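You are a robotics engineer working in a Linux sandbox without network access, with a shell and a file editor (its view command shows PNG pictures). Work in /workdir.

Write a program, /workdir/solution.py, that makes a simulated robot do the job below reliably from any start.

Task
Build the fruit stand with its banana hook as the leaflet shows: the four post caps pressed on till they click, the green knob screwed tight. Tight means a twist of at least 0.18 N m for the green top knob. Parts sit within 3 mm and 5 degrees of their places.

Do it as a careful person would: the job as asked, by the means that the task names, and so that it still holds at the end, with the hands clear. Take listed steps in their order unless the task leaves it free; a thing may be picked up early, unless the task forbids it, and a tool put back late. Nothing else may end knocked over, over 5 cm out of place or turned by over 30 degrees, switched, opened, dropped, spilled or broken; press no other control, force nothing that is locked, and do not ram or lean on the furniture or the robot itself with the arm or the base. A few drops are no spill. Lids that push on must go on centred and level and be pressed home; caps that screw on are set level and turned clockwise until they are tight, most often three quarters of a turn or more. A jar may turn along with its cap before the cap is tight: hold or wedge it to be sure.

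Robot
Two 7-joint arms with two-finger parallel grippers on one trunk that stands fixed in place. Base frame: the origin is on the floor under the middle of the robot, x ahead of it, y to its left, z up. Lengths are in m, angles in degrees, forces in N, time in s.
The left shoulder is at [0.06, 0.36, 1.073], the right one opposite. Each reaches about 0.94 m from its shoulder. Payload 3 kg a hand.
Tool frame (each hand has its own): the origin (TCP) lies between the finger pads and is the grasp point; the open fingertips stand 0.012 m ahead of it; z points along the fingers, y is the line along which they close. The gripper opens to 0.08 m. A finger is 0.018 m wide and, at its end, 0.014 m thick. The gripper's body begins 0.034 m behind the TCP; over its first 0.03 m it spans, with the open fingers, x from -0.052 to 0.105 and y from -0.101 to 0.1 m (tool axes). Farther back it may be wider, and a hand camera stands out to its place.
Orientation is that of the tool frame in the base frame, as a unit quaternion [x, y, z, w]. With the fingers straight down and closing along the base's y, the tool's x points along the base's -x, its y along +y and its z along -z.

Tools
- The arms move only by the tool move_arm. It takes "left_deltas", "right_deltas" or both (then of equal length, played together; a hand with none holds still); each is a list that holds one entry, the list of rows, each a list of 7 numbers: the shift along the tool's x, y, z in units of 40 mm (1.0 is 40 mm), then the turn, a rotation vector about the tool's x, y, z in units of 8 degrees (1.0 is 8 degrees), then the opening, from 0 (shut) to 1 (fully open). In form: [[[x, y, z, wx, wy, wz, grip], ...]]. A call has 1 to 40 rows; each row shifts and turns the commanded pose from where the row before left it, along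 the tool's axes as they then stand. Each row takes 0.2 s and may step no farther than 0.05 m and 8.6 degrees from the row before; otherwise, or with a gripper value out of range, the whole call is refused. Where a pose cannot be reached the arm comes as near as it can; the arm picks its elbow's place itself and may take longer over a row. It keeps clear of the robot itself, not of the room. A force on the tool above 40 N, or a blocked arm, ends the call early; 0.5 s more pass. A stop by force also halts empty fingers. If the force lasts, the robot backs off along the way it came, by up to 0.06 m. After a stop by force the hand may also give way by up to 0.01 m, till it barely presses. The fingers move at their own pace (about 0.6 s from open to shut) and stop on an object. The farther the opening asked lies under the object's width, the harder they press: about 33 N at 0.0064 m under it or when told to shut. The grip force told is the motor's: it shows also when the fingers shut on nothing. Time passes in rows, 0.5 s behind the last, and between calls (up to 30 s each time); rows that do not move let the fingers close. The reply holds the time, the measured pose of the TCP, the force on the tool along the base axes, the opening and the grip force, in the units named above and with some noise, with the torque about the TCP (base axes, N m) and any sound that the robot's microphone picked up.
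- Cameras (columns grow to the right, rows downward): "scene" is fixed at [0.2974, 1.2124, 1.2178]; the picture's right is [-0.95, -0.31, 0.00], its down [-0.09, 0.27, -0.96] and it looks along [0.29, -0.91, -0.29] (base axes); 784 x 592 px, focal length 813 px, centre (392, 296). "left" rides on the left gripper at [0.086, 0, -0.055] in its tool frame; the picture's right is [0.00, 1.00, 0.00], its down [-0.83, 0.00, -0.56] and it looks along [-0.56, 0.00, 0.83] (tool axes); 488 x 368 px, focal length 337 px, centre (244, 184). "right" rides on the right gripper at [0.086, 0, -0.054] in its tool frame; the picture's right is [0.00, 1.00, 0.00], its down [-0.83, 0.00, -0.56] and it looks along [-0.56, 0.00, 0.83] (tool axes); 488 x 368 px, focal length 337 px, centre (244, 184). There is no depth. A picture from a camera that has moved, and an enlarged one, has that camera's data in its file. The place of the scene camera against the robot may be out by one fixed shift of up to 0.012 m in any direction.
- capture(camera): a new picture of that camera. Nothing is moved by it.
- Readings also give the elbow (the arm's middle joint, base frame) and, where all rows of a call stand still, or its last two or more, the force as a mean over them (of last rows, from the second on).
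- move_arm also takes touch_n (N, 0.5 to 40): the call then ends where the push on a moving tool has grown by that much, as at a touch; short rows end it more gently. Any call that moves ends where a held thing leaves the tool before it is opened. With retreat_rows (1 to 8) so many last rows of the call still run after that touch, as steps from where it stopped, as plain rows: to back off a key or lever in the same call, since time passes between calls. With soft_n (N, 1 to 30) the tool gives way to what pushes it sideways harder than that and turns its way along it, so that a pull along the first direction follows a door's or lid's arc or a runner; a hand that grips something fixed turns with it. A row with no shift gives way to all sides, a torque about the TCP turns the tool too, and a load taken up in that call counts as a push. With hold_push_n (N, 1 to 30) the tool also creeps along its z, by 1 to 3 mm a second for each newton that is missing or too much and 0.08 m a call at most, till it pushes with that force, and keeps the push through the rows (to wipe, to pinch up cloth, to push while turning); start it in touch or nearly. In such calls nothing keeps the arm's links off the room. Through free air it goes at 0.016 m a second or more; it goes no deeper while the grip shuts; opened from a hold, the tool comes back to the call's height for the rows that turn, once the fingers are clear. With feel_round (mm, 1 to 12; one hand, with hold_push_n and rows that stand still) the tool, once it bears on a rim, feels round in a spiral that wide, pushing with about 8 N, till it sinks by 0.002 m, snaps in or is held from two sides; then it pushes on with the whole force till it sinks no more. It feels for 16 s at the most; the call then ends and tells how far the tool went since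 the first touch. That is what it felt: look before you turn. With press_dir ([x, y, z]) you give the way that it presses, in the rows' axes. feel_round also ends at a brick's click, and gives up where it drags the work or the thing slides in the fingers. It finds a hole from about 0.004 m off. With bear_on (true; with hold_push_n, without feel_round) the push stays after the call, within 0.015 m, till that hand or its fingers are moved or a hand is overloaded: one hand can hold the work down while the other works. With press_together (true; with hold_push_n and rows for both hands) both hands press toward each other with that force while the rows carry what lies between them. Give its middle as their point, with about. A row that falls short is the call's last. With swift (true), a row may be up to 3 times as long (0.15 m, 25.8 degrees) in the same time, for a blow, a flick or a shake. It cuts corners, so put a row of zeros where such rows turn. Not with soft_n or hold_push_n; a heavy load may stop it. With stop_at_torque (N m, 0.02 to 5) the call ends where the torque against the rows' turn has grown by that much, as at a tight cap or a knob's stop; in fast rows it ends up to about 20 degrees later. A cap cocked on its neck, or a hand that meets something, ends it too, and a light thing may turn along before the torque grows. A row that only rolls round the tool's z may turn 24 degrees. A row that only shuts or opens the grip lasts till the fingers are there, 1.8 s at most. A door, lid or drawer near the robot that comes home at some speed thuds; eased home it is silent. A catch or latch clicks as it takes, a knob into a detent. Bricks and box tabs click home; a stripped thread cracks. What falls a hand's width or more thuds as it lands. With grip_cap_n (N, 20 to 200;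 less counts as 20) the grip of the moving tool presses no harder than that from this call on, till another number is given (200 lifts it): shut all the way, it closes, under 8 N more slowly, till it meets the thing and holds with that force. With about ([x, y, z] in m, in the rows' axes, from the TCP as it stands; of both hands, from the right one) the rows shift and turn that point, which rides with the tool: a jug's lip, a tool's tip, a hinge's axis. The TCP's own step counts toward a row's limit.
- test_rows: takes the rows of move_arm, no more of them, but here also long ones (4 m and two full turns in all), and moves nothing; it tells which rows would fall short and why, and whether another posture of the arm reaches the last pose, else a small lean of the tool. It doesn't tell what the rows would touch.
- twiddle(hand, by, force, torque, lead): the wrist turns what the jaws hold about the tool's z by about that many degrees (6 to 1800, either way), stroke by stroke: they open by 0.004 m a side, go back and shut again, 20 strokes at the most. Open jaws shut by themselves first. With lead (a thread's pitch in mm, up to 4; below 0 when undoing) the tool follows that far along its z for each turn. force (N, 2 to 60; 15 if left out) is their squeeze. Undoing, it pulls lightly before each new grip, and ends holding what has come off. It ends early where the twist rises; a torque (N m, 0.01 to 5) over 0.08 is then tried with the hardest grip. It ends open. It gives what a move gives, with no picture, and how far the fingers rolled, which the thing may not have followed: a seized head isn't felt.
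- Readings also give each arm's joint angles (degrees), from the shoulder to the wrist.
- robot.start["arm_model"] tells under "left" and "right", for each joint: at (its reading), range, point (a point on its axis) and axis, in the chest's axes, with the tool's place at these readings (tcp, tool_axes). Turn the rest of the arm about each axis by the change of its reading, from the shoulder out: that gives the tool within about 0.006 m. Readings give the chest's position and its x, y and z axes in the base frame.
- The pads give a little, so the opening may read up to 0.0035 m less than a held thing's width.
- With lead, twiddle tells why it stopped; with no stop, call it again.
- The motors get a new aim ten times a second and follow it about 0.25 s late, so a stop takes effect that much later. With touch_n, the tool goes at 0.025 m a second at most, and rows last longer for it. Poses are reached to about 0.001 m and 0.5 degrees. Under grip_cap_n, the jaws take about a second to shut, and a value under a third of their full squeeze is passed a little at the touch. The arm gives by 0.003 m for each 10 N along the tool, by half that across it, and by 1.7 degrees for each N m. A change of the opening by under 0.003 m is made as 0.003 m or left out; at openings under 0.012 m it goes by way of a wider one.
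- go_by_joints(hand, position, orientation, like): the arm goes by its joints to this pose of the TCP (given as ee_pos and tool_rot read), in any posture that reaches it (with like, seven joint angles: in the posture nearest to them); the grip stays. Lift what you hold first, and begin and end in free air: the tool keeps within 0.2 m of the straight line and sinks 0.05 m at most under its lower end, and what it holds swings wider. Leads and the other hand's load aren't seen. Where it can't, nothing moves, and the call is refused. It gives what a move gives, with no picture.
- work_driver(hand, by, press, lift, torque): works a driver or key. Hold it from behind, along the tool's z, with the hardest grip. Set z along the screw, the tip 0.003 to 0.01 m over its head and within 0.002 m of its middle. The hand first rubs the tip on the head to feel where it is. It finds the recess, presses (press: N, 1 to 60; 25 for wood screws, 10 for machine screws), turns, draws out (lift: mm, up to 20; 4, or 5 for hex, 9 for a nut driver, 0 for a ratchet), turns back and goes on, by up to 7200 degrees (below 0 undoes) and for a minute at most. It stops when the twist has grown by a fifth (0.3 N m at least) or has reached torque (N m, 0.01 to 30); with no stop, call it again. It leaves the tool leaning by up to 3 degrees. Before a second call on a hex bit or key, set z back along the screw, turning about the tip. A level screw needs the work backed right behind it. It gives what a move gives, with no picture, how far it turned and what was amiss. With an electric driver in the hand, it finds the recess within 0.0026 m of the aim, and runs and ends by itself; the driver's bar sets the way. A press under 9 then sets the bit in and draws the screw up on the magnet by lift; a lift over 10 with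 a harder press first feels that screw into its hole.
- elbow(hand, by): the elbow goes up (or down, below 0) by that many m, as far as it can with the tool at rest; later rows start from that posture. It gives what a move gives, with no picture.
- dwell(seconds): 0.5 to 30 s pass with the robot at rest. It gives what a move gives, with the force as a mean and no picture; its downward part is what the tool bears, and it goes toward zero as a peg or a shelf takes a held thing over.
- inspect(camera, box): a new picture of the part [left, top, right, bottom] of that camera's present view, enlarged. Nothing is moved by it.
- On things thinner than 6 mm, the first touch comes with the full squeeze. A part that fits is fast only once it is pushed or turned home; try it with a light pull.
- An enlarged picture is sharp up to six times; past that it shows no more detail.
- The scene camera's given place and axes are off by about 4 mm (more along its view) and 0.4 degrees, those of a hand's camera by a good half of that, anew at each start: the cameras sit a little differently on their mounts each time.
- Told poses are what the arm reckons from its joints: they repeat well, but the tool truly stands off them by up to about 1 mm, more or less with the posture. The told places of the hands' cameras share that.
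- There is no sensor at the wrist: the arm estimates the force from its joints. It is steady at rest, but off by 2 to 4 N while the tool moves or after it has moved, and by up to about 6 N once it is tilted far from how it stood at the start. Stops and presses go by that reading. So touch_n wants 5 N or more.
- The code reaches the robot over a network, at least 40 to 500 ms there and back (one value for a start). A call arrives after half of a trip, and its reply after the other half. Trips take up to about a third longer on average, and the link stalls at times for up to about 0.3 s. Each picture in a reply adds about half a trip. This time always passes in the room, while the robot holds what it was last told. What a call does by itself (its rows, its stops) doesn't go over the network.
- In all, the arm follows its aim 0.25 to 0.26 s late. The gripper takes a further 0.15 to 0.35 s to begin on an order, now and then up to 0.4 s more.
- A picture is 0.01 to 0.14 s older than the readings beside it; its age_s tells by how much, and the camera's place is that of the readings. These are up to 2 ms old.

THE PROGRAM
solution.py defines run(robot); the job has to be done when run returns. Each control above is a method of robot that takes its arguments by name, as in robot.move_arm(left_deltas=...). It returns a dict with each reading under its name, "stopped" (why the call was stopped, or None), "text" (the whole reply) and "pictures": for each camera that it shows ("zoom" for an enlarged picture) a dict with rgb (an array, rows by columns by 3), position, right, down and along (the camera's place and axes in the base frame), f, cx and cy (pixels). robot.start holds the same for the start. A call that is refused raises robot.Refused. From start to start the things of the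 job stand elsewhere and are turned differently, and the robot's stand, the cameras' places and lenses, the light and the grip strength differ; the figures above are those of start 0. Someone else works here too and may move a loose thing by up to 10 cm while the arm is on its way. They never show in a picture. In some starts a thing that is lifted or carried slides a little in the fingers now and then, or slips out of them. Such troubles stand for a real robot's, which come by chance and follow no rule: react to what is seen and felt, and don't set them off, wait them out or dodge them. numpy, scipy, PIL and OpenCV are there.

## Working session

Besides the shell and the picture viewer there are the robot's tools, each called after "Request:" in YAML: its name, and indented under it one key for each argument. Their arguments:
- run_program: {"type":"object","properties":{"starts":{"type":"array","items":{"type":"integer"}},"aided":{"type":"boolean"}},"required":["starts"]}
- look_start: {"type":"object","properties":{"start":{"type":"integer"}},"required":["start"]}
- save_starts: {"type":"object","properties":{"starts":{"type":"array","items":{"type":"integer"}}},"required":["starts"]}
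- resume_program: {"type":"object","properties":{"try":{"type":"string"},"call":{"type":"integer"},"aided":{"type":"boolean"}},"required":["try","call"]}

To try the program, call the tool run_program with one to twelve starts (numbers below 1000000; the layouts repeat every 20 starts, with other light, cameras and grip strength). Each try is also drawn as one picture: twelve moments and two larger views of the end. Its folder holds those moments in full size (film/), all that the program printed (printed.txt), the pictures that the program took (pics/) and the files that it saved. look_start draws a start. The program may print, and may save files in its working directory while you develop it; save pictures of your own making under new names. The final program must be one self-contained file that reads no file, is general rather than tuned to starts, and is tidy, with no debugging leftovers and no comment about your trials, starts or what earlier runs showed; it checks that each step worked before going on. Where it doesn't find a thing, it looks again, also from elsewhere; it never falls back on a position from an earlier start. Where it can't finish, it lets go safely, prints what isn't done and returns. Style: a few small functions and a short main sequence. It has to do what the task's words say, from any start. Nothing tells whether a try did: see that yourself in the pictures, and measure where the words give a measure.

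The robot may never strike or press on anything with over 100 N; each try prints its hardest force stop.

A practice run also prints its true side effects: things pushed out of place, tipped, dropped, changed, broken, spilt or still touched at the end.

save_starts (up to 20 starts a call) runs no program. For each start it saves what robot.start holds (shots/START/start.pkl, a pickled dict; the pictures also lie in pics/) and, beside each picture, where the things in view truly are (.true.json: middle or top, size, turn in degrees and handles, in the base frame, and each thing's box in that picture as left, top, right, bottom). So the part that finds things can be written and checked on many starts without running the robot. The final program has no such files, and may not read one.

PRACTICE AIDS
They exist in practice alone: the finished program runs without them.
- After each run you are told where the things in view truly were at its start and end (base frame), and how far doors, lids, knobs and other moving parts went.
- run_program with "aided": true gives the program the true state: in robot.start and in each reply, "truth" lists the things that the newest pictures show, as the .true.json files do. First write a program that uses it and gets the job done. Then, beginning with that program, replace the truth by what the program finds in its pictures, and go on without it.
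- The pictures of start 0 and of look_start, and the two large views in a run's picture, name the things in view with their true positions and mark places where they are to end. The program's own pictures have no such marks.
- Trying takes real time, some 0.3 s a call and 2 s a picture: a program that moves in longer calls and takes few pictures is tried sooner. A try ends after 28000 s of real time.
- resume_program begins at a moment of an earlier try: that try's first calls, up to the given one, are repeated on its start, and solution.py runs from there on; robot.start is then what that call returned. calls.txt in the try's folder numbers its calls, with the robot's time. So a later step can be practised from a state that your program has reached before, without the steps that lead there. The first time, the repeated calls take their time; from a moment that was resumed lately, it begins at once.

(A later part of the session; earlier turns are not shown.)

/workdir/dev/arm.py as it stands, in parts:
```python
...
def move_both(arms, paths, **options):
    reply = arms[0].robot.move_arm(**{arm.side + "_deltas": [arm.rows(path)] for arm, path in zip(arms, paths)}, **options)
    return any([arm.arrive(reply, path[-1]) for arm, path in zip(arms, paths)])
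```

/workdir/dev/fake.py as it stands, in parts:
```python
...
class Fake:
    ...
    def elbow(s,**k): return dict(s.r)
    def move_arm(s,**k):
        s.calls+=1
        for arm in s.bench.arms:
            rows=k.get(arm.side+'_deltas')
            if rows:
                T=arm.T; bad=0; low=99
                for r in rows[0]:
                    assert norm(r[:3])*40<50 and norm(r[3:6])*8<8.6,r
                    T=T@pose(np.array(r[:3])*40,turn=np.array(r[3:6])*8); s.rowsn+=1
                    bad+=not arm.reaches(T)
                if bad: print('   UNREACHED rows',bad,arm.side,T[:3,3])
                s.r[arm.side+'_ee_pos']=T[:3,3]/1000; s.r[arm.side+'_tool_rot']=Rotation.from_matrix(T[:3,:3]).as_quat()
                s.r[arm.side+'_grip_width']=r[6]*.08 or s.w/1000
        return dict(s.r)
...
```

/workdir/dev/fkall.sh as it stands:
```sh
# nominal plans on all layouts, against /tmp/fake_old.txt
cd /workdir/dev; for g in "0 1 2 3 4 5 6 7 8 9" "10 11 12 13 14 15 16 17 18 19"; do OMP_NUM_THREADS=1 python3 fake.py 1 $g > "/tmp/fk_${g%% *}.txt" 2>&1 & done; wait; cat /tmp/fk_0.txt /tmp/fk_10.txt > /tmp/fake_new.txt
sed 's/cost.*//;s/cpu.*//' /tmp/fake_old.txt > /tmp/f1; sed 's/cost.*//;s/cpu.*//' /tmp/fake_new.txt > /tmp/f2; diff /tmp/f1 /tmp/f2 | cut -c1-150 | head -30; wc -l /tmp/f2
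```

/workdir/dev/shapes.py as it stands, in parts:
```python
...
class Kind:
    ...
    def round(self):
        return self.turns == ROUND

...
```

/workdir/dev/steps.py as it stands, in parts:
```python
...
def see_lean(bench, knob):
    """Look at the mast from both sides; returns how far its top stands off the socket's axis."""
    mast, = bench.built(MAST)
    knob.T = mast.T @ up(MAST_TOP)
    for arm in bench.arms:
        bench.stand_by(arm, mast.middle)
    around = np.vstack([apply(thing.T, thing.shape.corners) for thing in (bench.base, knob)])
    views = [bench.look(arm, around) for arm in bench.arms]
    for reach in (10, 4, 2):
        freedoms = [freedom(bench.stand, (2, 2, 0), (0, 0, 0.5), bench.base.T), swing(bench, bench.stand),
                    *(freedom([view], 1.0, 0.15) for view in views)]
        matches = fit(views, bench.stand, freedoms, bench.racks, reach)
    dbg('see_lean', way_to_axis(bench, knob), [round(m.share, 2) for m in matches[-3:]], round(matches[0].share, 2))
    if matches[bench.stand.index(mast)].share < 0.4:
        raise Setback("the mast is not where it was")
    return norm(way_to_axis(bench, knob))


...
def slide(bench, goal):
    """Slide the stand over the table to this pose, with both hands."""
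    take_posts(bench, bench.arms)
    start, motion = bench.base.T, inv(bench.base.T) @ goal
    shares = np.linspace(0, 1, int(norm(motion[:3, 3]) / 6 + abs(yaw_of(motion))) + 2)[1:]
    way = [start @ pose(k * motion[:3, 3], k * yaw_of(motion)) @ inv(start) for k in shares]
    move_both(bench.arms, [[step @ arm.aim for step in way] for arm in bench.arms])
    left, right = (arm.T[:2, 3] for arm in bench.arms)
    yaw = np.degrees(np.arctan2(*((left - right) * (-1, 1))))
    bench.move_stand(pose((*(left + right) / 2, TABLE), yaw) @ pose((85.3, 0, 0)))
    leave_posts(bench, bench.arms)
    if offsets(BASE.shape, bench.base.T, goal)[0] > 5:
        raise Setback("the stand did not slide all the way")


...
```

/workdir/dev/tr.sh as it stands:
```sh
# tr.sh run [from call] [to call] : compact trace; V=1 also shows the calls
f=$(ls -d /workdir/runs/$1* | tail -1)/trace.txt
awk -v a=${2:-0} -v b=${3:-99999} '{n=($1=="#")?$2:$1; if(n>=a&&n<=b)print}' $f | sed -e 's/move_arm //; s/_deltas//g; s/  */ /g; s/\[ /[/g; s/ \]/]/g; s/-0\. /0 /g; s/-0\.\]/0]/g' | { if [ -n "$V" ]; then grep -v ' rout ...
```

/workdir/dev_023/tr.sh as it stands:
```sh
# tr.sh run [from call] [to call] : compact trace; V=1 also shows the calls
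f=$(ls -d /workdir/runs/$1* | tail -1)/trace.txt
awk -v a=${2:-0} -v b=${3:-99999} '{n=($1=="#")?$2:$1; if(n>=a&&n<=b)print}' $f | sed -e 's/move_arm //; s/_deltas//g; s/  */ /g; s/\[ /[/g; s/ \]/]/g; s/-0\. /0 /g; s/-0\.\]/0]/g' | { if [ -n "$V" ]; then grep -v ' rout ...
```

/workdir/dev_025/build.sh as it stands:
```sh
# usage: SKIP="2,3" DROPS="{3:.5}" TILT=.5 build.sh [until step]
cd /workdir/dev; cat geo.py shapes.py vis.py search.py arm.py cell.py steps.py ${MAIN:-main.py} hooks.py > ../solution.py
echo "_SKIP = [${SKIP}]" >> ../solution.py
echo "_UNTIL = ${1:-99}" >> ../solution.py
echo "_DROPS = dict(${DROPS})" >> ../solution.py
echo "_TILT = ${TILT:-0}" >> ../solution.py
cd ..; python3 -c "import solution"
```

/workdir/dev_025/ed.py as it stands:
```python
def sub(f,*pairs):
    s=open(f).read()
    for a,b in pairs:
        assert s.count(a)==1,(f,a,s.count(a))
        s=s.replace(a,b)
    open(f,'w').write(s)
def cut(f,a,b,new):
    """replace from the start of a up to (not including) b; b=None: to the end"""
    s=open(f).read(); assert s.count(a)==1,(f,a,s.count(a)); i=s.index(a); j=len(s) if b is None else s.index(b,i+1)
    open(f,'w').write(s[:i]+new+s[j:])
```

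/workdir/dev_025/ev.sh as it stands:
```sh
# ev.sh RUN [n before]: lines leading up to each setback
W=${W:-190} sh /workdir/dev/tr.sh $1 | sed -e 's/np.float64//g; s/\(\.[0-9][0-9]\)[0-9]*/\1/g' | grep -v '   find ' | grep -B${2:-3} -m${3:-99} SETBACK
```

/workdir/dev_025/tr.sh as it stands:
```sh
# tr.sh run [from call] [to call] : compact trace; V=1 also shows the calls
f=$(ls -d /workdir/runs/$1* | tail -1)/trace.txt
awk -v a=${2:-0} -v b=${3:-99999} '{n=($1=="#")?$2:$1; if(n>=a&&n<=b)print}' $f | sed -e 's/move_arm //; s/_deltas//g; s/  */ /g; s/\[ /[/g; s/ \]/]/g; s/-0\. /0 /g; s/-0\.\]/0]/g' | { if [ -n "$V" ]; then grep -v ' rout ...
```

Request:
run_program:
  starts: [139,133,121,125,126,128]
  aided: true

```text
start 139: the program ran to its end; ended at 696 s after 291 calls; force stops 0; side effects: none; picture: runs/030_start139/film.png
truly, at the start (base frame, m): bamboo base with posts middle [0.788, 0.02, 0.788], turned -96.0 degrees; long dark board middle [0.867, 0.325, 0.765], turned -90.0 degrees; floor slat middle [0.713, 0.325, 0.755], turned -90.0 degrees; long dark board middle [0.829, 0.325, 0.765], turned -90.0 degrees; floor slat middle [0.669, 0.325, 0.755], turned -90.0 degrees; long dark board middle [0.791, 0.325, 0.765], turned -90.0 degrees; floor slat middle [0.625, 0.325, 0.755], turned -90.0 degrees; long dark board middle [0.753, 0.325, 0.765], turned -90.0 degrees; floor slat middle [0.581, 0.325, 0.755], turned -90.0 degrees; end board with hand slot middle [0.865, -0.235, 0.782], turned -90.0 degrees; notched bearer middle [0.705, -0.165, 0.758], turned -90.0 degrees; end board with hand slot middle [0.825, -0.235, 0.782], turned -90.0 degrees; notched bearer middle [0.705, -0.21, 0.758], turned -90.0 degrees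; mast middle [0.845, -0.385, 0.873], turned -90.0 degrees; banana hook arm middle [0.703, -0.265, 0.76], turned -90.0 degrees; green top knob middle [0.615, -0.365, 0.761], turned -90.0 degrees
truly, at the end (base frame, m): bamboo base with posts middle [0.788, 0.019, 0.788], turned -96.0 degrees; long dark board middle [0.867, 0.325, 0.765], turned -90.0 degrees; floor slat middle [0.713, 0.325, 0.755], turned -90.0 degrees; long dark board middle [0.829, 0.325, 0.765], turned -90.0 degrees; floor slat middle [0.669, 0.325, 0.755], turned -90.0 degrees; long dark board middle [0.791, 0.325, 0.765], turned -90.0 degrees; floor slat middle [0.625, 0.325, 0.755], turned -90.0 degrees; long dark board middle [0.753, 0.325, 0.765], turned -90.0 degrees; floor slat middle [0.581, 0.325, 0.755], turned -90.0 degrees; end board with hand slot middle [0.865, -0.235, 0.782], turned -90.0 degrees; notched bearer middle [0.705, -0.165, 0.758], turned -90.0 degrees; end board with hand slot middle [0.825, -0.235, 0.782], turned -90.0 degrees; notched bearer middle [0.705, -0.21, 0.758], turned -90.0 degrees; mast middle [0.889, 0.009, 0.886], turned -6.0 degrees; banana hook arm middle [0.827, 0.015, 0.992], turned -96.0 degrees; green top knob middle [0.889, 0.009, 1.013], turned 172.0 degrees
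home {'mast': ([-3.4, 0.4, 98.0], 2), 'banan': ([-68.8, 0.6, 202.0], 2), 'green': ([-7.4, -0.0, 226.0], 2)}
Setback: the mast is not where it was.
Setback: the mast is not where it was.
Setback: the mast is not where it was.
upright {'mast': ([-1.4, 0.6, 98.0], 0), 'banan': ([-63.7, 0.1, 204.0], 0), 'green': ([-1.4, 0.6, 225.0], 0)}
end {'mast': ([-1.4, 0.6, 98.0], 0), 'banan': ([-63.7, 0.1, 204.0], 0), 'green': ([-1.4, 0.6, 225.0], 0)}
The fruit stand is built.

start 133: the program ran to its end; ended at 591 s after 222 calls; force stops 0; side effects: none; picture: runs/030_start133/film.png
truly, at the start (base frame, m): bamboo base with posts middle [0.785, 0.012, 0.788], turned -87.0 degrees; long dark board middle [0.861, 0.307, 0.765], turned -91.0 degrees; floor slat middle [0.707, 0.309, 0.755], turned -91.0 degrees; long dark board middle [0.823, 0.307, 0.765], turned -91.0 degrees; floor slat middle [0.663, 0.309, 0.755], turned -91.0 degrees; long dark board middle [0.785, 0.308, 0.765], turned -91.0 degrees; floor slat middle [0.619, 0.31, 0.755], turned -91.0 degrees; long dark board middle [0.747, 0.308, 0.765], turned -91.0 degrees; floor slat middle [0.575, 0.311, 0.755], turned -91.0 degrees; end board with hand slot middle [0.88, -0.232, 0.782], turned -88.0 degrees; notched bearer middle [0.718, -0.167, 0.758], turned -88.0 degrees; end board with hand slot middle [0.84, -0.233, 0.782], turned -88.0 degrees; notched bearer middle [0.719, -0.212, 0.758], turned -88.0 degrees; mast middle [0.865, -0.382, 0.873], turned -88.0 degrees; banana hook arm middle [0.719, -0.267, 0.76], turned -88.0 degrees; green top knob middle [0.634, -0.369, 0.761], turned -88.0 degrees
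truly, at the end (base frame, m): bamboo base with posts middle [0.785, 0.012, 0.788], turned -86.0 degrees; long dark board middle [0.861, 0.307, 0.765], turned -91.0 degrees; floor slat middle [0.707, 0.309, 0.755], turned -91.0 degrees; long dark board middle [0.823, 0.307, 0.765], turned -91.0 degrees; floor slat middle [0.663, 0.309, 0.755], turned -91.0 degrees; long dark board middle [0.785, 0.308, 0.765], turned -91.0 degrees; floor slat middle [0.619, 0.31, 0.755], turned -91.0 degrees; long dark board middle [0.747, 0.308, 0.765], turned -91.0 degrees; floor slat middle [0.575, 0.311, 0.755], turned -91.0 degrees; end board with hand slot middle [0.88, -0.232, 0.782], turned -88.0 degrees; notched bearer middle [0.718, -0.167, 0.758], turned -88.0 degrees; end board with hand slot middle [0.84, -0.233, 0.782], turned -88.0 degrees; notched bearer middle [0.719, -0.212, 0.758], turned -88.0 degrees; mast middle [0.886, 0.019, 0.886], turned 4.0 degrees; banana hook arm middle [0.824, 0.016, 0.992], turned -88.0 degrees; green top knob middle [0.886, 0.019, 1.013], turned -165.0 degrees
Setback: the stand is not where it was.
home {'mast': ([-3.7, -0.9, 98.0], 2), 'banan': ([-68.7, 1.6, 202.0], 2), 'green': ([-7.7, -0.6, 226.0], 2)}
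upright {'mast': ([-1.7, -0.1, 98.0], 0), 'banan': ([-63.7, 1.3, 204.0], 0), 'green': ([-1.7, -0.1, 225.0], 0)}
end {'mast': ([-1.7, -0.1, 98.0], 0), 'banan': ([-63.7, 1.3, 204.0], 0), 'green': ([-1.7, -0.1, 225.0], 0)}
The fruit stand is built.

start 121: the program ran to its end; ended at 492 s after 181 calls; force stops 0; side effects: none; picture: runs/030_start121/film.png
truly, at the start (base frame, m): bamboo base with posts middle [0.718, 0.021, 0.788], turned -90.0 degrees; long dark board middle [0.864, 0.308, 0.765], turned -92.0 degrees; floor slat middle [0.71, 0.313, 0.755], turned -92.0 degrees; long dark board middle [0.826, 0.309, 0.765], turned -92.0 degrees; floor slat middle [0.666, 0.315, 0.755], turned -92.0 degrees; long dark board middle [0.788, 0.31, 0.765], turned -92.0 degrees; floor slat middle [0.622, 0.316, 0.755], turned -92.0 degrees; long dark board middle [0.75, 0.312, 0.765], turned -92.0 degrees; floor slat middle [0.578, 0.318, 0.755], turned -92.0 degrees; end board with hand slot middle [0.863, -0.23, 0.782], turned -88.0 degrees; notched bearer middle [0.701, -0.165, 0.758], turned -88.0 degrees; end board with hand slot middle [0.823, -0.232, 0.782], turned -88.0 degrees; notched bearer middle [0.702, -0.21, 0.758], turned -88.0 degrees; mast middle [0.847, -0.381, 0.873], turned -88.0 degrees; banana hook arm middle [0.701, -0.265, 0.76], turned -88.0 degrees; green top knob middle [0.616, -0.367, 0.761], turned -88.0 degrees
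truly, at the end (base frame, m): bamboo base with posts middle [0.717, 0.021, 0.788], turned -90.0 degrees; long dark board middle [0.864, 0.308, 0.765], turned -92.0 degrees; floor slat middle [0.71, 0.313, 0.755], turned -92.0 degrees; long dark board middle [0.826, 0.309, 0.765], turned -92.0 degrees; floor slat middle [0.666, 0.315, 0.755], turned -92.0 degrees; long dark board middle [0.788, 0.31, 0.765], turned -92.0 degrees; floor slat middle [0.622, 0.316, 0.755], turned -92.0 degrees; long dark board middle [0.75, 0.312, 0.765], turned -92.0 degrees; floor slat middle [0.578, 0.318, 0.755], turned -92.0 degrees; end board with hand slot middle [0.863, -0.23, 0.782], turned -88.0 degrees; notched bearer middle [0.701, -0.165, 0.758], turned -88.0 degrees; end board with hand slot middle [0.823, -0.232, 0.782], turned -88.0 degrees; notched bearer middle [0.702, -0.21, 0.758], turned -88.0 degrees; mast middle [0.819, 0.022, 0.886], turned 0.0 degrees; banana hook arm middle [0.756, 0.023, 0.992], turned -91.0 degrees; green top knob middle [0.818, 0.022, 1.013], turned -179.0 degrees
home {'mast': ([-3.9, 1.0, 98.0], 2), 'banan': ([-68.9, 1.0, 202.0], 2), 'green': ([-6.9, 1.0, 226.0], 2)}
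upright {'mast': ([-0.9, 1.0, 98.0], 0), 'banan': ([-63.9, 2.0, 204.0], 0), 'green': ([-1.9, 1.0, 225.0], 0)}
end {'mast': ([-0.9, 1.0, 98.0], 0), 'banan': ([-63.9, 2.0, 204.0], 0), 'green': ([-1.9, 1.0, 225.0], 0)}
The fruit stand is built.

start 125: the program ran to its end; ended at 500 s after 181 calls; force stops 0; side effects: none; picture: runs/030_start125/film.png
truly, at the start (base frame, m): bamboo base with posts middle [0.745, 0.034, 0.788], turned -90.0 degrees; long dark board middle [0.867, 0.325, 0.765], turned -90.0 degrees; floor slat middle [0.713, 0.325, 0.755], turned -90.0 degrees; long dark board middle [0.829, 0.325, 0.765], turned -90.0 degrees; floor slat middle [0.669, 0.325, 0.755], turned -90.0 degrees; long dark board middle [0.791, 0.325, 0.765], turned -90.0 degrees; floor slat middle [0.625, 0.325, 0.755], turned -90.0 degrees; long dark board middle [0.753, 0.325, 0.765], turned -90.0 degrees; floor slat middle [0.581, 0.325, 0.755], turned -90.0 degrees; end board with hand slot middle [0.861, -0.231, 0.782], turned -89.0 degrees; notched bearer middle [0.699, -0.164, 0.758], turned -89.0 degrees; end board with hand slot middle [0.821, -0.231, 0.782], turned -89.0 degrees; notched bearer middle [0.7, -0.209, 0.758], turned -89.0 degrees; mast middle [0.844, -0.381, 0.873], turned -89.0 degrees; banana hook arm middle [0.699, -0.264, 0.76], turned -89.0 degrees; green top knob middle [0.613, -0.366, 0.761], turned -89.0 degrees
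truly, at the end (base frame, m): bamboo base with posts middle [0.744, 0.033, 0.788], turned -90.0 degrees; long dark board middle [0.867, 0.325, 0.765], turned -90.0 degrees; floor slat middle [0.713, 0.325, 0.755], turned -90.0 degrees; long dark board middle [0.829, 0.325, 0.765], turned -90.0 degrees; floor slat middle [0.669, 0.325, 0.755], turned -90.0 degrees; long dark board middle [0.791, 0.325, 0.765], turned -90.0 degrees; floor slat middle [0.625, 0.325, 0.755], turned -90.0 degrees; long dark board middle [0.753, 0.325, 0.765], turned -90.0 degrees; floor slat middle [0.581, 0.325, 0.755], turned -90.0 degrees; end board with hand slot middle [0.861, -0.231, 0.782], turned -89.0 degrees; notched bearer middle [0.699, -0.164, 0.758], turned -89.0 degrees; end board with hand slot middle [0.821, -0.231, 0.782], turned -89.0 degrees; notched bearer middle [0.7, -0.209, 0.758], turned -89.0 degrees; mast middle [0.846, 0.034, 0.886], turned 0.0 degrees; banana hook arm middle [0.784, 0.034, 0.992], turned -91.0 degrees; green top knob middle [0.846, 0.034, 1.013], turned -176.0 degrees
home {'mast': ([-2.9, 0.0, 98.0], 2), 'banan': ([-67.9, 0.0, 202.0], 2), 'green': ([-6.9, 0.0, 226.0], 2)}
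upright {'mast': ([-0.9, 1.0, 98.0], 0), 'banan': ([-62.9, 1.0, 204.0], 0), 'green': ([-0.9, 1.0, 225.0], 0)}
end {'mast': ([-0.9, 1.0, 98.0], 0), 'banan': ([-62.9, 1.0, 204.0], 0), 'green': ([-0.9, 1.0, 225.0], 0)}
The fruit stand is built.

start 126: the program ran to its end; ended at 639 s after 226 calls; force stops 1, the hardest at 40 N; side effects: none; picture: runs/030_start126/film.png
truly, at the start (base frame, m): bamboo base with posts middle [0.723, 0.008, 0.788], turned -91.0 degrees; long dark board middle [0.864, 0.315, 0.765], turned -88.0 degrees; floor slat middle [0.711, 0.31, 0.755], turned -88.0 degrees; long dark board middle [0.826, 0.313, 0.765], turned -88.0 degrees; floor slat middle [0.667, 0.309, 0.755], turned -88.0 degrees; long dark board middle [0.788, 0.312, 0.765], turned -88.0 degrees; floor slat middle [0.623, 0.308, 0.755], turned -88.0 degrees; long dark board middle [0.75, 0.311, 0.765], turned -88.0 degrees; floor slat middle [0.579, 0.307, 0.755], turned -88.0 degrees; end board with hand slot middle [0.877, -0.238, 0.782], turned -87.0 degrees; notched bearer middle [0.714, -0.176, 0.758], turned -87.0 degrees; end board with hand slot middle [0.837, -0.24, 0.782], turned -87.0 degrees; notched bearer middle [0.716, -0.221, 0.758], turned -87.0 degrees; mast middle [0.865, -0.388, 0.873], turned -87.0 degrees; banana hook arm middle [0.717, -0.276, 0.76], turned -87.0 degrees; green top knob middle [0.634, -0.38, 0.761], turned -87.0 degrees
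truly, at the end (base frame, m): bamboo base with posts middle [0.722, 0.008, 0.788], turned -91.0 degrees; long dark board middle [0.864, 0.315, 0.765], turned -88.0 degrees; floor slat middle [0.711, 0.31, 0.755], turned -88.0 degrees; long dark board middle [0.826, 0.313, 0.765], turned -88.0 degrees; floor slat middle [0.667, 0.309, 0.755], turned -88.0 degrees; long dark board middle [0.788, 0.312, 0.765], turned -88.0 degrees; floor slat middle [0.623, 0.308, 0.755], turned -88.0 degrees; long dark board middle [0.75, 0.311, 0.765], turned -88.0 degrees; floor slat middle [0.579, 0.307, 0.755], turned -88.0 degrees; end board with hand slot middle [0.877, -0.238, 0.782], turned -87.0 degrees; notched bearer middle [0.714, -0.176, 0.758], turned -87.0 degrees; end board with hand slot middle [0.837, -0.24, 0.782], turned -87.0 degrees; notched bearer middle [0.716, -0.221, 0.758], turned -87.0 degrees; mast middle [0.825, 0.007, 0.885], turned -1.0 degrees; banana hook arm middle [0.763, 0.009, 0.992], turned -92.0 degrees; green top knob middle [0.825, 0.007, 1.013], turned -178.0 degrees
Setback: the stand did not slide all the way.
home {'mast': ([-2.9, -0.3, 98.0], 2), 'banan': ([-67.9, -0.4, 202.0], 2), 'green': ([-5.9, -0.3, 226.0], 2)}
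upright {'mast': ([0.1, 0.8, 97.0], 0), 'banan': ([-61.9, 1.7, 204.0], 0), 'green': ([0.1, 0.8, 225.0], 0)}
end {'mast': ([0.1, 0.8, 97.0], 0), 'banan': ([-61.9, 1.7, 204.0], 0), 'green': ([0.1, 0.8, 225.0], 0)}
The fruit stand is built.

start 128: the program ran to its end; ended at 482 s after 181 calls; force stops 0; side effects: none; picture: runs/030_start128/film.png
truly, at the start (base frame, m): bamboo base with posts middle [0.749, 0.034, 0.788], turned -90.0 degrees; long dark board middle [0.867, 0.325, 0.765], turned -90.0 degrees; floor slat middle [0.713, 0.325, 0.755], turned -90.0 degrees; long dark board middle [0.829, 0.325, 0.765], turned -90.0 degrees; floor slat middle [0.669, 0.325, 0.755], turned -90.0 degrees; long dark board middle [0.791, 0.325, 0.765], turned -90.0 degrees; floor slat middle [0.625, 0.325, 0.755], turned -90.0 degrees; long dark board middle [0.753, 0.325, 0.765], turned -90.0 degrees; floor slat middle [0.581, 0.325, 0.755], turned -90.0 degrees; end board with hand slot middle [0.87, -0.233, 0.782], turned -92.0 degrees; notched bearer middle [0.712, -0.158, 0.758], turned -92.0 degrees; end board with hand slot middle [0.83, -0.232, 0.782], turned -92.0 degrees; notched bearer middle [0.711, -0.203, 0.758], turned -92.0 degrees; mast middle [0.845, -0.382, 0.873], turned -92.0 degrees; banana hook arm middle [0.707, -0.258, 0.76], turned -92.0 degrees; green top knob middle [0.616, -0.355, 0.761], turned -92.0 degrees
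truly, at the end (base frame, m): bamboo base with posts middle [0.748, 0.034, 0.788], turned -90.0 degrees; long dark board middle [0.867, 0.325, 0.765], turned -90.0 degrees; floor slat middle [0.713, 0.325, 0.755], turned -90.0 degrees; long dark board middle [0.829, 0.325, 0.765], turned -90.0 degrees; floor slat middle [0.669, 0.325, 0.755], turned -90.0 degrees; long dark board middle [0.791, 0.325, 0.765], turned -90.0 degrees; floor slat middle [0.625, 0.325, 0.755], turned -90.0 degrees; long dark board middle [0.753, 0.325, 0.765], turned -90.0 degrees; floor slat middle [0.581, 0.325, 0.755], turned -90.0 degrees; end board with hand slot middle [0.87, -0.233, 0.782], turned -92.0 degrees; notched bearer middle [0.712, -0.158, 0.758], turned -92.0 degrees; end board with hand slot middle [0.83, -0.232, 0.782], turned -92.0 degrees; notched bearer middle [0.711, -0.203, 0.758], turned -92.0 degrees; mast middle [0.85, 0.034, 0.885], turned 0.0 degrees; banana hook arm middle [0.788, 0.035, 0.992], turned -92.0 degrees; green top knob middle [0.85, 0.034, 1.013], turned 176.0 degrees
home {'mast': ([-2.9, -1.0, 98.0], 2), 'banan': ([-68.9, 1.0, 202.0], 2), 'green': ([-6.9, -1.0, 226.0], 2)}
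upright {'mast': ([-0.9, 0.0, 97.0], 0), 'banan': ([-62.9, 1.0, 204.0], 0), 'green': ([-0.9, 0.0, 225.0], 0)}
end {'mast': ([-0.9, 0.0, 97.0], 0), 'banan': ([-62.9, 1.0, 204.0], 0), 'green': ([-0.9, 0.0, 225.0], 0)}
The fruit stand is built.
```

```bash
cd /workdir; for s in 139 133 121 125 126 128; do echo == $s; sh dev/tr.sh 030_start$s | grep -E "see_lean|rocked|SETBACK" | sed -e 's/np.float64//g' | cut -c1-170 | tail -22; done; V=1 W=330 sh dev/tr.sh 030_start126 | grep -B6 -A8 -m1 "40 N\|above 40\|force on"
```

```text
== 139
# 153 see_lean [6.96 -0.6 0] [(0.89), (0.3), (0.73)] 0.83
# 162 rocked [-5.08 1.01 0] [-1.4, -0.7, -2.3] None
# 163 rocked [-6.03 0.17 0] [-1.5, -1.6, -2.7] None
# 164 rocked [-3.39 1.14 0] [0.2, -0.6, -1.8] None
# 165 rocked [0.59 -0.04 0] [-0.4, -1.2, -3.0] None
# 172 see_lean [2.91 -0.32 0] [(0.8), (0.19), (0.88)] 0.82
# 181 rocked [-6.18 1.41 0] [-2.0, -1.6, -1.3] None
# 182 rocked [-7.6 0.76 0] [-2.5, -2.0, -1.3] None
# 183 rocked [-1.41 0.32 0] [0.3, 0.1, -2.0] None
# 184 rocked [-0.11 -0.48 0] [0.7, -0.3, -1.5] None
# 191 see_lean [1.19 -0.38 0] [(0.2), (0.25), (0.68)] 0.82
# 191 SETBACK the mast is not where it was
# 222 see_lean [1.65 -0.5 0] [(0.19), (0.19), (0.78)] 0.82
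# 222 SETBACK the mast is not where it was
# 252 see_lean [1.65 -0.62 0] [(0.2), (0.23), (0.77)] 0.83
# 252 SETBACK the mast is not where it was
# 282 see_lean [1.76 -0.28 0] [(0.53), (0.22), (0.8)] 0.82
== 133
# 34 SETBACK the stand is not where it was
# 194 see_lean [6.9 0.62 0] [(0.91), (0.3), (0.76)] 0.88
# 203 rocked [-7.49 -1.08 0] [-0.5, 0.9, 0.2] None
# 204 rocked [-7.34 -0.87 0] [0.0, 0.9, 0.2] None
# 205 rocked [-0.09 0.4 0] [-0.2, 2.7, -0.6] None
# 206 rocked [0.06 0.38 0] [-0.2, 2.8, -0.6] None
# 213 see_lean [2.03 0.04 0] [(0.87), (0.34), (0.77)] 0.86
== 121
# 153 see_lean [7.05 0.37 0] [(0.9), (0.36), (0.79)] 0.89
# 162 rocked [-6.22 0.22 0] [-4.6, -0.1, 0.4] None
# 163 rocked [-7.16 0.42 0] [-4.3, 0.1, 1.4] None
# 164 rocked [-1.46 -0.23 0] [-1.1, -0.5, -0.4] None
# 165 rocked [0.03 -0.21 0] [-1.8, 1.0, -0.5] None
# 172 see_lean [1.64 -0.1 0] [(0.76), (0.37), (0.75)] 0.88
== 125
# 153 see_lean [6.95 0.79 0] [(0.96), (0.39), (0.84)] 0.88
# 162 rocked [-5.8 0.57 0] [-0.2, 0.7, 2.1] None
# 163 rocked [-7.2 0.37 0] [0.0, 0.3, 1.7] None
# 164 rocked [-1.01 -0.12 0] [1.3, 1.5, 0.8] None
# 165 rocked [0.22 -0.16 0] [1.6, 1.9, 1.5] None
# 172 see_lean [1.53 0.16 0] [(0.97), (0.44), (0.85)] 0.89
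== 126
# 145 SETBACK the stand did not slide all the way
# 198 see_lean [6.96 0.91 0] [(0.9), (0.39), (0.81)] 0.87
# 207 rocked [-5.89 -0.27 0] [0.7, 0.8, -1.3] None
# 208 rocked [-7.39 0.5 0] [0.5, 0.9, -1.7] None
# 209 rocked [-1.54 -0.09 0] [2.8, 2.0, -1.8] None
# 210 rocked [-0.21 -0.2 0] [3.2, 1.8, -1.9] None
# 217 see_lean [1.12 -0.31 0] [(0.88), (0.38), (0.77)] 0.89
== 128
# 153 see_lean [6.99 0.22 0] [(0.93), (0.4), (0.79)] 0.89
# 162 rocked [-5.8 -0.43 0] [-2.3, -0.6, 1.4] None
# 163 rocked [-7.04 0.28 0] [-2.1, -0.2, 3.0] None
# 164 rocked [-1.01 -0.08 0] [0.0, -0.6, 2.5] None
# 165 rocked [0.23 -0.19 0] [0.3, -0.3, 0.6] None
# 172 see_lean [1.5 0.28 0] [(0.96), (0.4), (0.87)] 0.88
110 right {'right': 2} [0.7414, -0.001, 1.0556] F [0.6, 0.5, 0.4] w 0.0307 E [0.312, -0.228, 1.233] J [27.4, 46.1, 1.2, 52.0, -1.8, 80.4, 29.0] 
# 110 lag [-1.3 -0.2 0.26] [-0.03 -0.11 0.3]
# 112 measure knob part [-0.19 0. 0.6] [0 0 0.] base [-1.02 -0.02 0.] [0.12] share 0.92 cam [-0.32 -0.01 0.16]
113 right {'right': 7} [0.7395, -0.0008, 1.0338] F [2.8, 1.8, 1.7] w 0.0307 E [0.31, -0.2291, 1.2371] J [27.3, 45.2, 1.3, 56.8, -1.8, 76.6, 28.6] 
# 115 measure knob part [-0.1 0 0.32] [0 0 0.] base [0.28 -0.05 0] [-0.03] share 0.94 cam [-0.09 0.03 -0.11]
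# 115 lined [0.47 -0.25 14.59] [0.06 -0.05 0.06] aim 0.22
116 right {'right': 17, 'touch_n': 6} [0.74, -0.0007, 1.0257] F [1.4, 0.6, 3.0] w 0.0307 E [0.311, -0.229, 1.2361] J [27.3, 45.5, 1.3, 57.4, -1.8, 75.6, 28.6] stopped in row 14 (right hand): the force on the tool changed by as much as was asked; the commanded pose now lies on the row's line, as far along as the tool got stopped 
# 116 lag [-0.71 -0.17 -6.47] [-0.06 -0.05 -0.06]
# 116 screw_on touch 6.49 stopped in row 14 (right hand): the force on the tool changed by as much as was asked; the commanded pose now lies on the row's line, as far along as the tool got
117 twiddle right {'hand': 'right', 'force': 40, 'by': 1080, 'torque': 0.3, 'lead': 1.0} [0.7395, 0.0005, 1.0241] F [1.2, 2.0, 1.2] w 0.0477 E [0.3059, -0.2141, 1.2301] J [33.5, 46.9, -9.6, 55.6, 6.3, 77.3, 105.9] fingers rolled: 980.0 strokes: 6
# 117 twiddle 3.77 4.89 980.0 6 None None
118 twiddle right {'hand': 'right', 'force': 40, 'by': 1080, 'torque': 0.3, 'lead': 1.0} [0.7405, -0.0003, 1.0216] F [0.4, 0.6, 0.1] w 0.0477 E [0.3078, -0.2161, 1.2289] J [32.5, 46.9, -8.1, 55.8, 5.5, 76.9, 96.0] fingers rolled: 890.0 strokes: 6
# 118 twiddle 1.3 2.39 890.0 6 None None
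119 twiddle right {'hand': 'right', 'force': 40, 'by': 1080, 'torque': 0.3, 'lead': 1.0} [0.7417, -0.0009, 1.0212] F [1.1, 1.4, 0.6] w 0.0481 E [0.3198, -0.232, 1.2238] J [24.3, 47.9, 6.7, 53.8, -5.5, 78.5, 0.8] the twist at the wrist rose to the torque asked for fingers rolled: 297.0 strokes: 4 stopped: the twist at the wrist r
# 119 twiddle 0.47 1.99 297.0 4 the twist at the wrist rose to the torque asked for None
```

```bash
cd /workdir; grep -n "" runs/030_start126/trace.txt | awk -F: '{l=$0; sub(/^[0-9]+:/,"",l); split(l,a," "); n=(a[1]=="#")?a[2]:a[1]; if(n>=126&&n<=146)print l}' | sed -e 's/move_arm //; s/_deltas//g; s/  */ /g' | cut -c1-520; sed -n 135,146p runs/030_start126/calls.txt | cut -c1-700
```

```text
126 left {'left': 6} [0.5338, 0.1114, 0.9246] F [1.9, 1.8, -0.8] w 0.08 E [0.187, 0.311, 1.3699] J [10.9, 10.2, 16.8, 129.9, -4.6, 40.3, -59.2] 
# 126 route right [ 533.88 -112.78 925. ] 90 room 30.0 1
127 right {'right': 8} [0.5334, -0.1131, 1.058] F [-0.9, 0.0, 1.2] w 0.08 E [0.1251, -0.323, 1.391] J [7.9, -1.5, 19.7, 122.2, 0.2, 59.4, -62.0] 
# 127 lag [ 0.32 0.48 -0.2 ] [0.08 0.41 0.56]
128 right {'right': 5} [0.5343, -0.1125, 0.9253] F [-0.2, 0.3, 0.7] w 0.08 E [0.188, -0.313, 1.3699] J [8.6, 10.3, 19.0, 129.6, -5.2, 40.8, -58.6] 
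# 130 see_stand [620.47 0.01 740. ] -0.07 [ 1.11 0.52 -0. ] 0.88
131 left {'left': 6, 'touch_n': 10} [0.5351, 0.1122, 0.8595] F [1.9, 2.9, 0.3] w 0.05 E [0.2269, 0.303, 1.3481] J [12.0, 18.3, 15.0, 130.4, -8.9, 32.0, -56.3] 
132 right {'right': 6, 'touch_n': 10} [0.5342, -0.1123, 0.8607] F [-0.3, 0.2, 3.5] w 0.05 E [0.2279, -0.3059, 1.3481] J [10.0, 18.4, 17.0, 130.3, -10.0, 32.6, -55.3] 
# 134 see_stand [620.43 -0.08 740. ] -0.08 [-0.04 -0.09 0. ] 0.84
135 left {'left': 10, 'touch_n': 10} [0.5352, 0.1118, 0.8144] F [2.4, 1.4, -1.1] w 0.05 E [0.254, 0.2941, 1.3269] J [13.5, 24.5, 13.0, 129.6, -12.0, 26.7, -54.0] 
136 right {'right': 11, 'touch_n': 10} [0.5347, -0.112, 0.8149] F [-0.1, 0.1, 0.7] w 0.05 E [0.2559, -0.2979, 1.3272] J [11.7, 24.7, 14.7, 129.5, -13.5, 27.3, -52.8] 
137 left {'left': 1, 'right': 1} [0.5353, 0.1119, 0.8145] F [3.2, 1.3, -1.5] w 0.026 E [0.254, 0.2941, 1.3269] J [13.5, 24.5, 13.0, 129.5, -11.9, 26.9, -54.0] 
138 left {'left': 15, 'right': 15} [0.5369, 0.1122, 0.8146] F [7.7, -2.5, -2.5] w 0.0258 E [0.2551, 0.2949, 1.326] J [13.3, 24.7, 13.1, 129.2, -11.8, 27.3, -54.3] stopped in row 2 (right hand): the force on the tool passed its limit at 40 N (the readings are from after the stop); the commanded pose is now the measured one stops so far: 1, the hardest at 40 N stopped in row 2 (right hand): the force on the tool passed its limit at 40 N (the readings are from after the stop); the commanded pose is now the measured on
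# 138 lag [-10.5 -79.98 0.13] [ 0.22 0.03 -0.92]
# 138 lag [ 9.82 77.15 -0.01] [ 0.16 -0.06 -0.85]
139 left {'left': 1, 'right': 1} [0.5368, 0.1121, 0.8146] F [2.1, 1.6, -0.3] w 0.05 E [0.2551, 0.2942, 1.3259] J [13.4, 24.7, 13.0, 129.2, -11.9, 27.2, -54.1] stops so far: 1, the hardest at 40 N
140 left {'left': 5} [0.5369, 0.1121, 0.8543] F [2.3, 0.8, -2.4] w 0.05 E [0.2309, 0.302, 1.345] J [11.9, 19.3, 15.0, 129.9, -9.4, 31.8, -55.9] stops so far: 1, the hardest at 40 N
141 left {'left': 3} [0.5366, 0.1122, 0.9242] F [1.7, 1.2, -2.6] w 0.08 E [0.1891, 0.312, 1.369] J [10.2, 10.6, 17.3, 129.3, -4.9, 40.6, -59.0] stops so far: 1, the hardest at 40 N
142 right {'right': 5} [0.5361, -0.1114, 0.855] F [-0.5, 1.4, 1.4] w 0.05 E [0.232, -0.305, 1.3449] J [10.0, 19.4, 16.9, 129.9, -10.6, 31.9, -54.9] stops so far: 1, the hardest at 40 N
143 right {'right': 3} [0.5365, -0.1113, 0.9246] F [1.2, 2.0, 0.8] w 0.08 E [0.19, -0.3139, 1.3691] J [8.1, 10.8, 19.5, 129.2, -5.5, 40.7, -58.5] stops so far: 1, the hardest at 40 N
# 145 see_stand [621.13 0.12 740. ] 0.02 [-0.62 0.16 0. ] 0.9
# 145 SETBACK the stand did not slide all the way
# 145 route right [ 627.68 -295.99 1056.98] 86 room 30.0 1
146 right {'right': 11} [0.6285, -0.2951, 1.0568] F [-0.9, 1.0, 0.7] w 0.08 E [0.167, -0.361, 1.3819] J [-5.5, 4.4, 6.5, 116.6, 24.1, 59.6, -97.4] stops so far: 1, the hardest at 40 N
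# 146 lag [-0.82 -0.76 0.51] [-0.15 0.07 -0.17]
135 441.3 s move_arm
136 444.4 s move_arm
137 446.6 s move_arm
138 447.9 s move_arm
139 449.6 s move_arm
140 451.5 s move_arm
141 453.0 s move_arm
142 454.9 s move_arm
143 456.4 s move_arm
144 456.8 s capture
145 457.3 s capture
146 460.7 s move_arm
```

```bash
cd /workdir/dev; python3 - <<'EOF'
from ed import *
sub('steps.py',
("if matches[bench.stand.index(mast)].share < 0.4:","if matches[bench.stand.index(mast)].whole < 0.5:"),
("[round(m.share, 2) for m in matches[-3:]]","[round(m.whole, 2) for m in matches[-3:]]"),
("move_both(bench.arms, [[step @ arm.aim for step in way] for arm in bench.arms])","move_both(bench.arms, [[step @ arm.aim for step in way] for arm in bench.arms], touch_n=25)"))
EOF
sh build.sh; sh dev/fkall.sh 2>/dev/null | tail -3; python3 fake.py 1 3 | tail -5
```

```text
plan cap right [ 756. -400.  748.] hold [ 0.  0. 14.] [ 0.  0. -1.] cant 0.0 head 30.0 cost 18.1
plan cap right [ 756. -335.  748.] hold [ 0.  0. 14.] [-0.  0. -1.] cant 0.0 head 120.0 cost 18.1
plan mast right [ 845. -385.  748.] hold [  0.   0. 235.] [ 0.14  0.   -0.99] cant 0.0 head 0.0 cost 11.3
plan hook arm right [ 764. -265.  748.] hold [35.  0. 15.] [ 0.  0. -1.] cant 0.0 head 180.0 cost 12.0
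plan knob right [ 615. -365.  748.] hold [ 0.  0. 20.] [ 0.  0. -1.] cant 0.0 head 60.0 cost 7.6
Traceback (most recent call last):
  File "/workdir/dev/fake.py", line 65, in <module>
    for n in sys.argv[2:]: go(int(n),int(sys.argv[1]))
                           ~~^^^^^^^^^^^^^^^^^^^^^^^^^
  File "/workdir/dev/fake.py", line 62, in go
    try: G['run'](f)
         ~~~~~~~~^^^
  File "main.py", line 56, in run
    assemble(bench)
    ~~~~~~~~^^^^^^^
  File "main.py", line 39, in assemble
    set_upright(bench)
    ~~~~~~~~~~~^^^^^^^
  File "/workdir/dev/steps.py", line 503, in tries
    return step(bench, *goal)
  File "/workdir/dev/steps.py", line 583, in set_upright
    if see_lean(bench, knob) < 2.7:
       ~~~~~~~~^^^^^^^^^^^^^
  File "/workdir/dev/steps.py", line 551, in see_lean
    views = [bench.look(arm, around) for arm in bench.arms]
             ~~~~~~~~~~^^^^^^^^^^^^^
  File "/workdir/dev/cell.py", line 48, in look
    picture = self.robot.inspect(camera=arm.side, box=corners)["pictures"]["zoom"]
              ^^^^^^^^^^^^^^^^^^
AttributeError: 'Fake' object has no attribute 'inspect'
```

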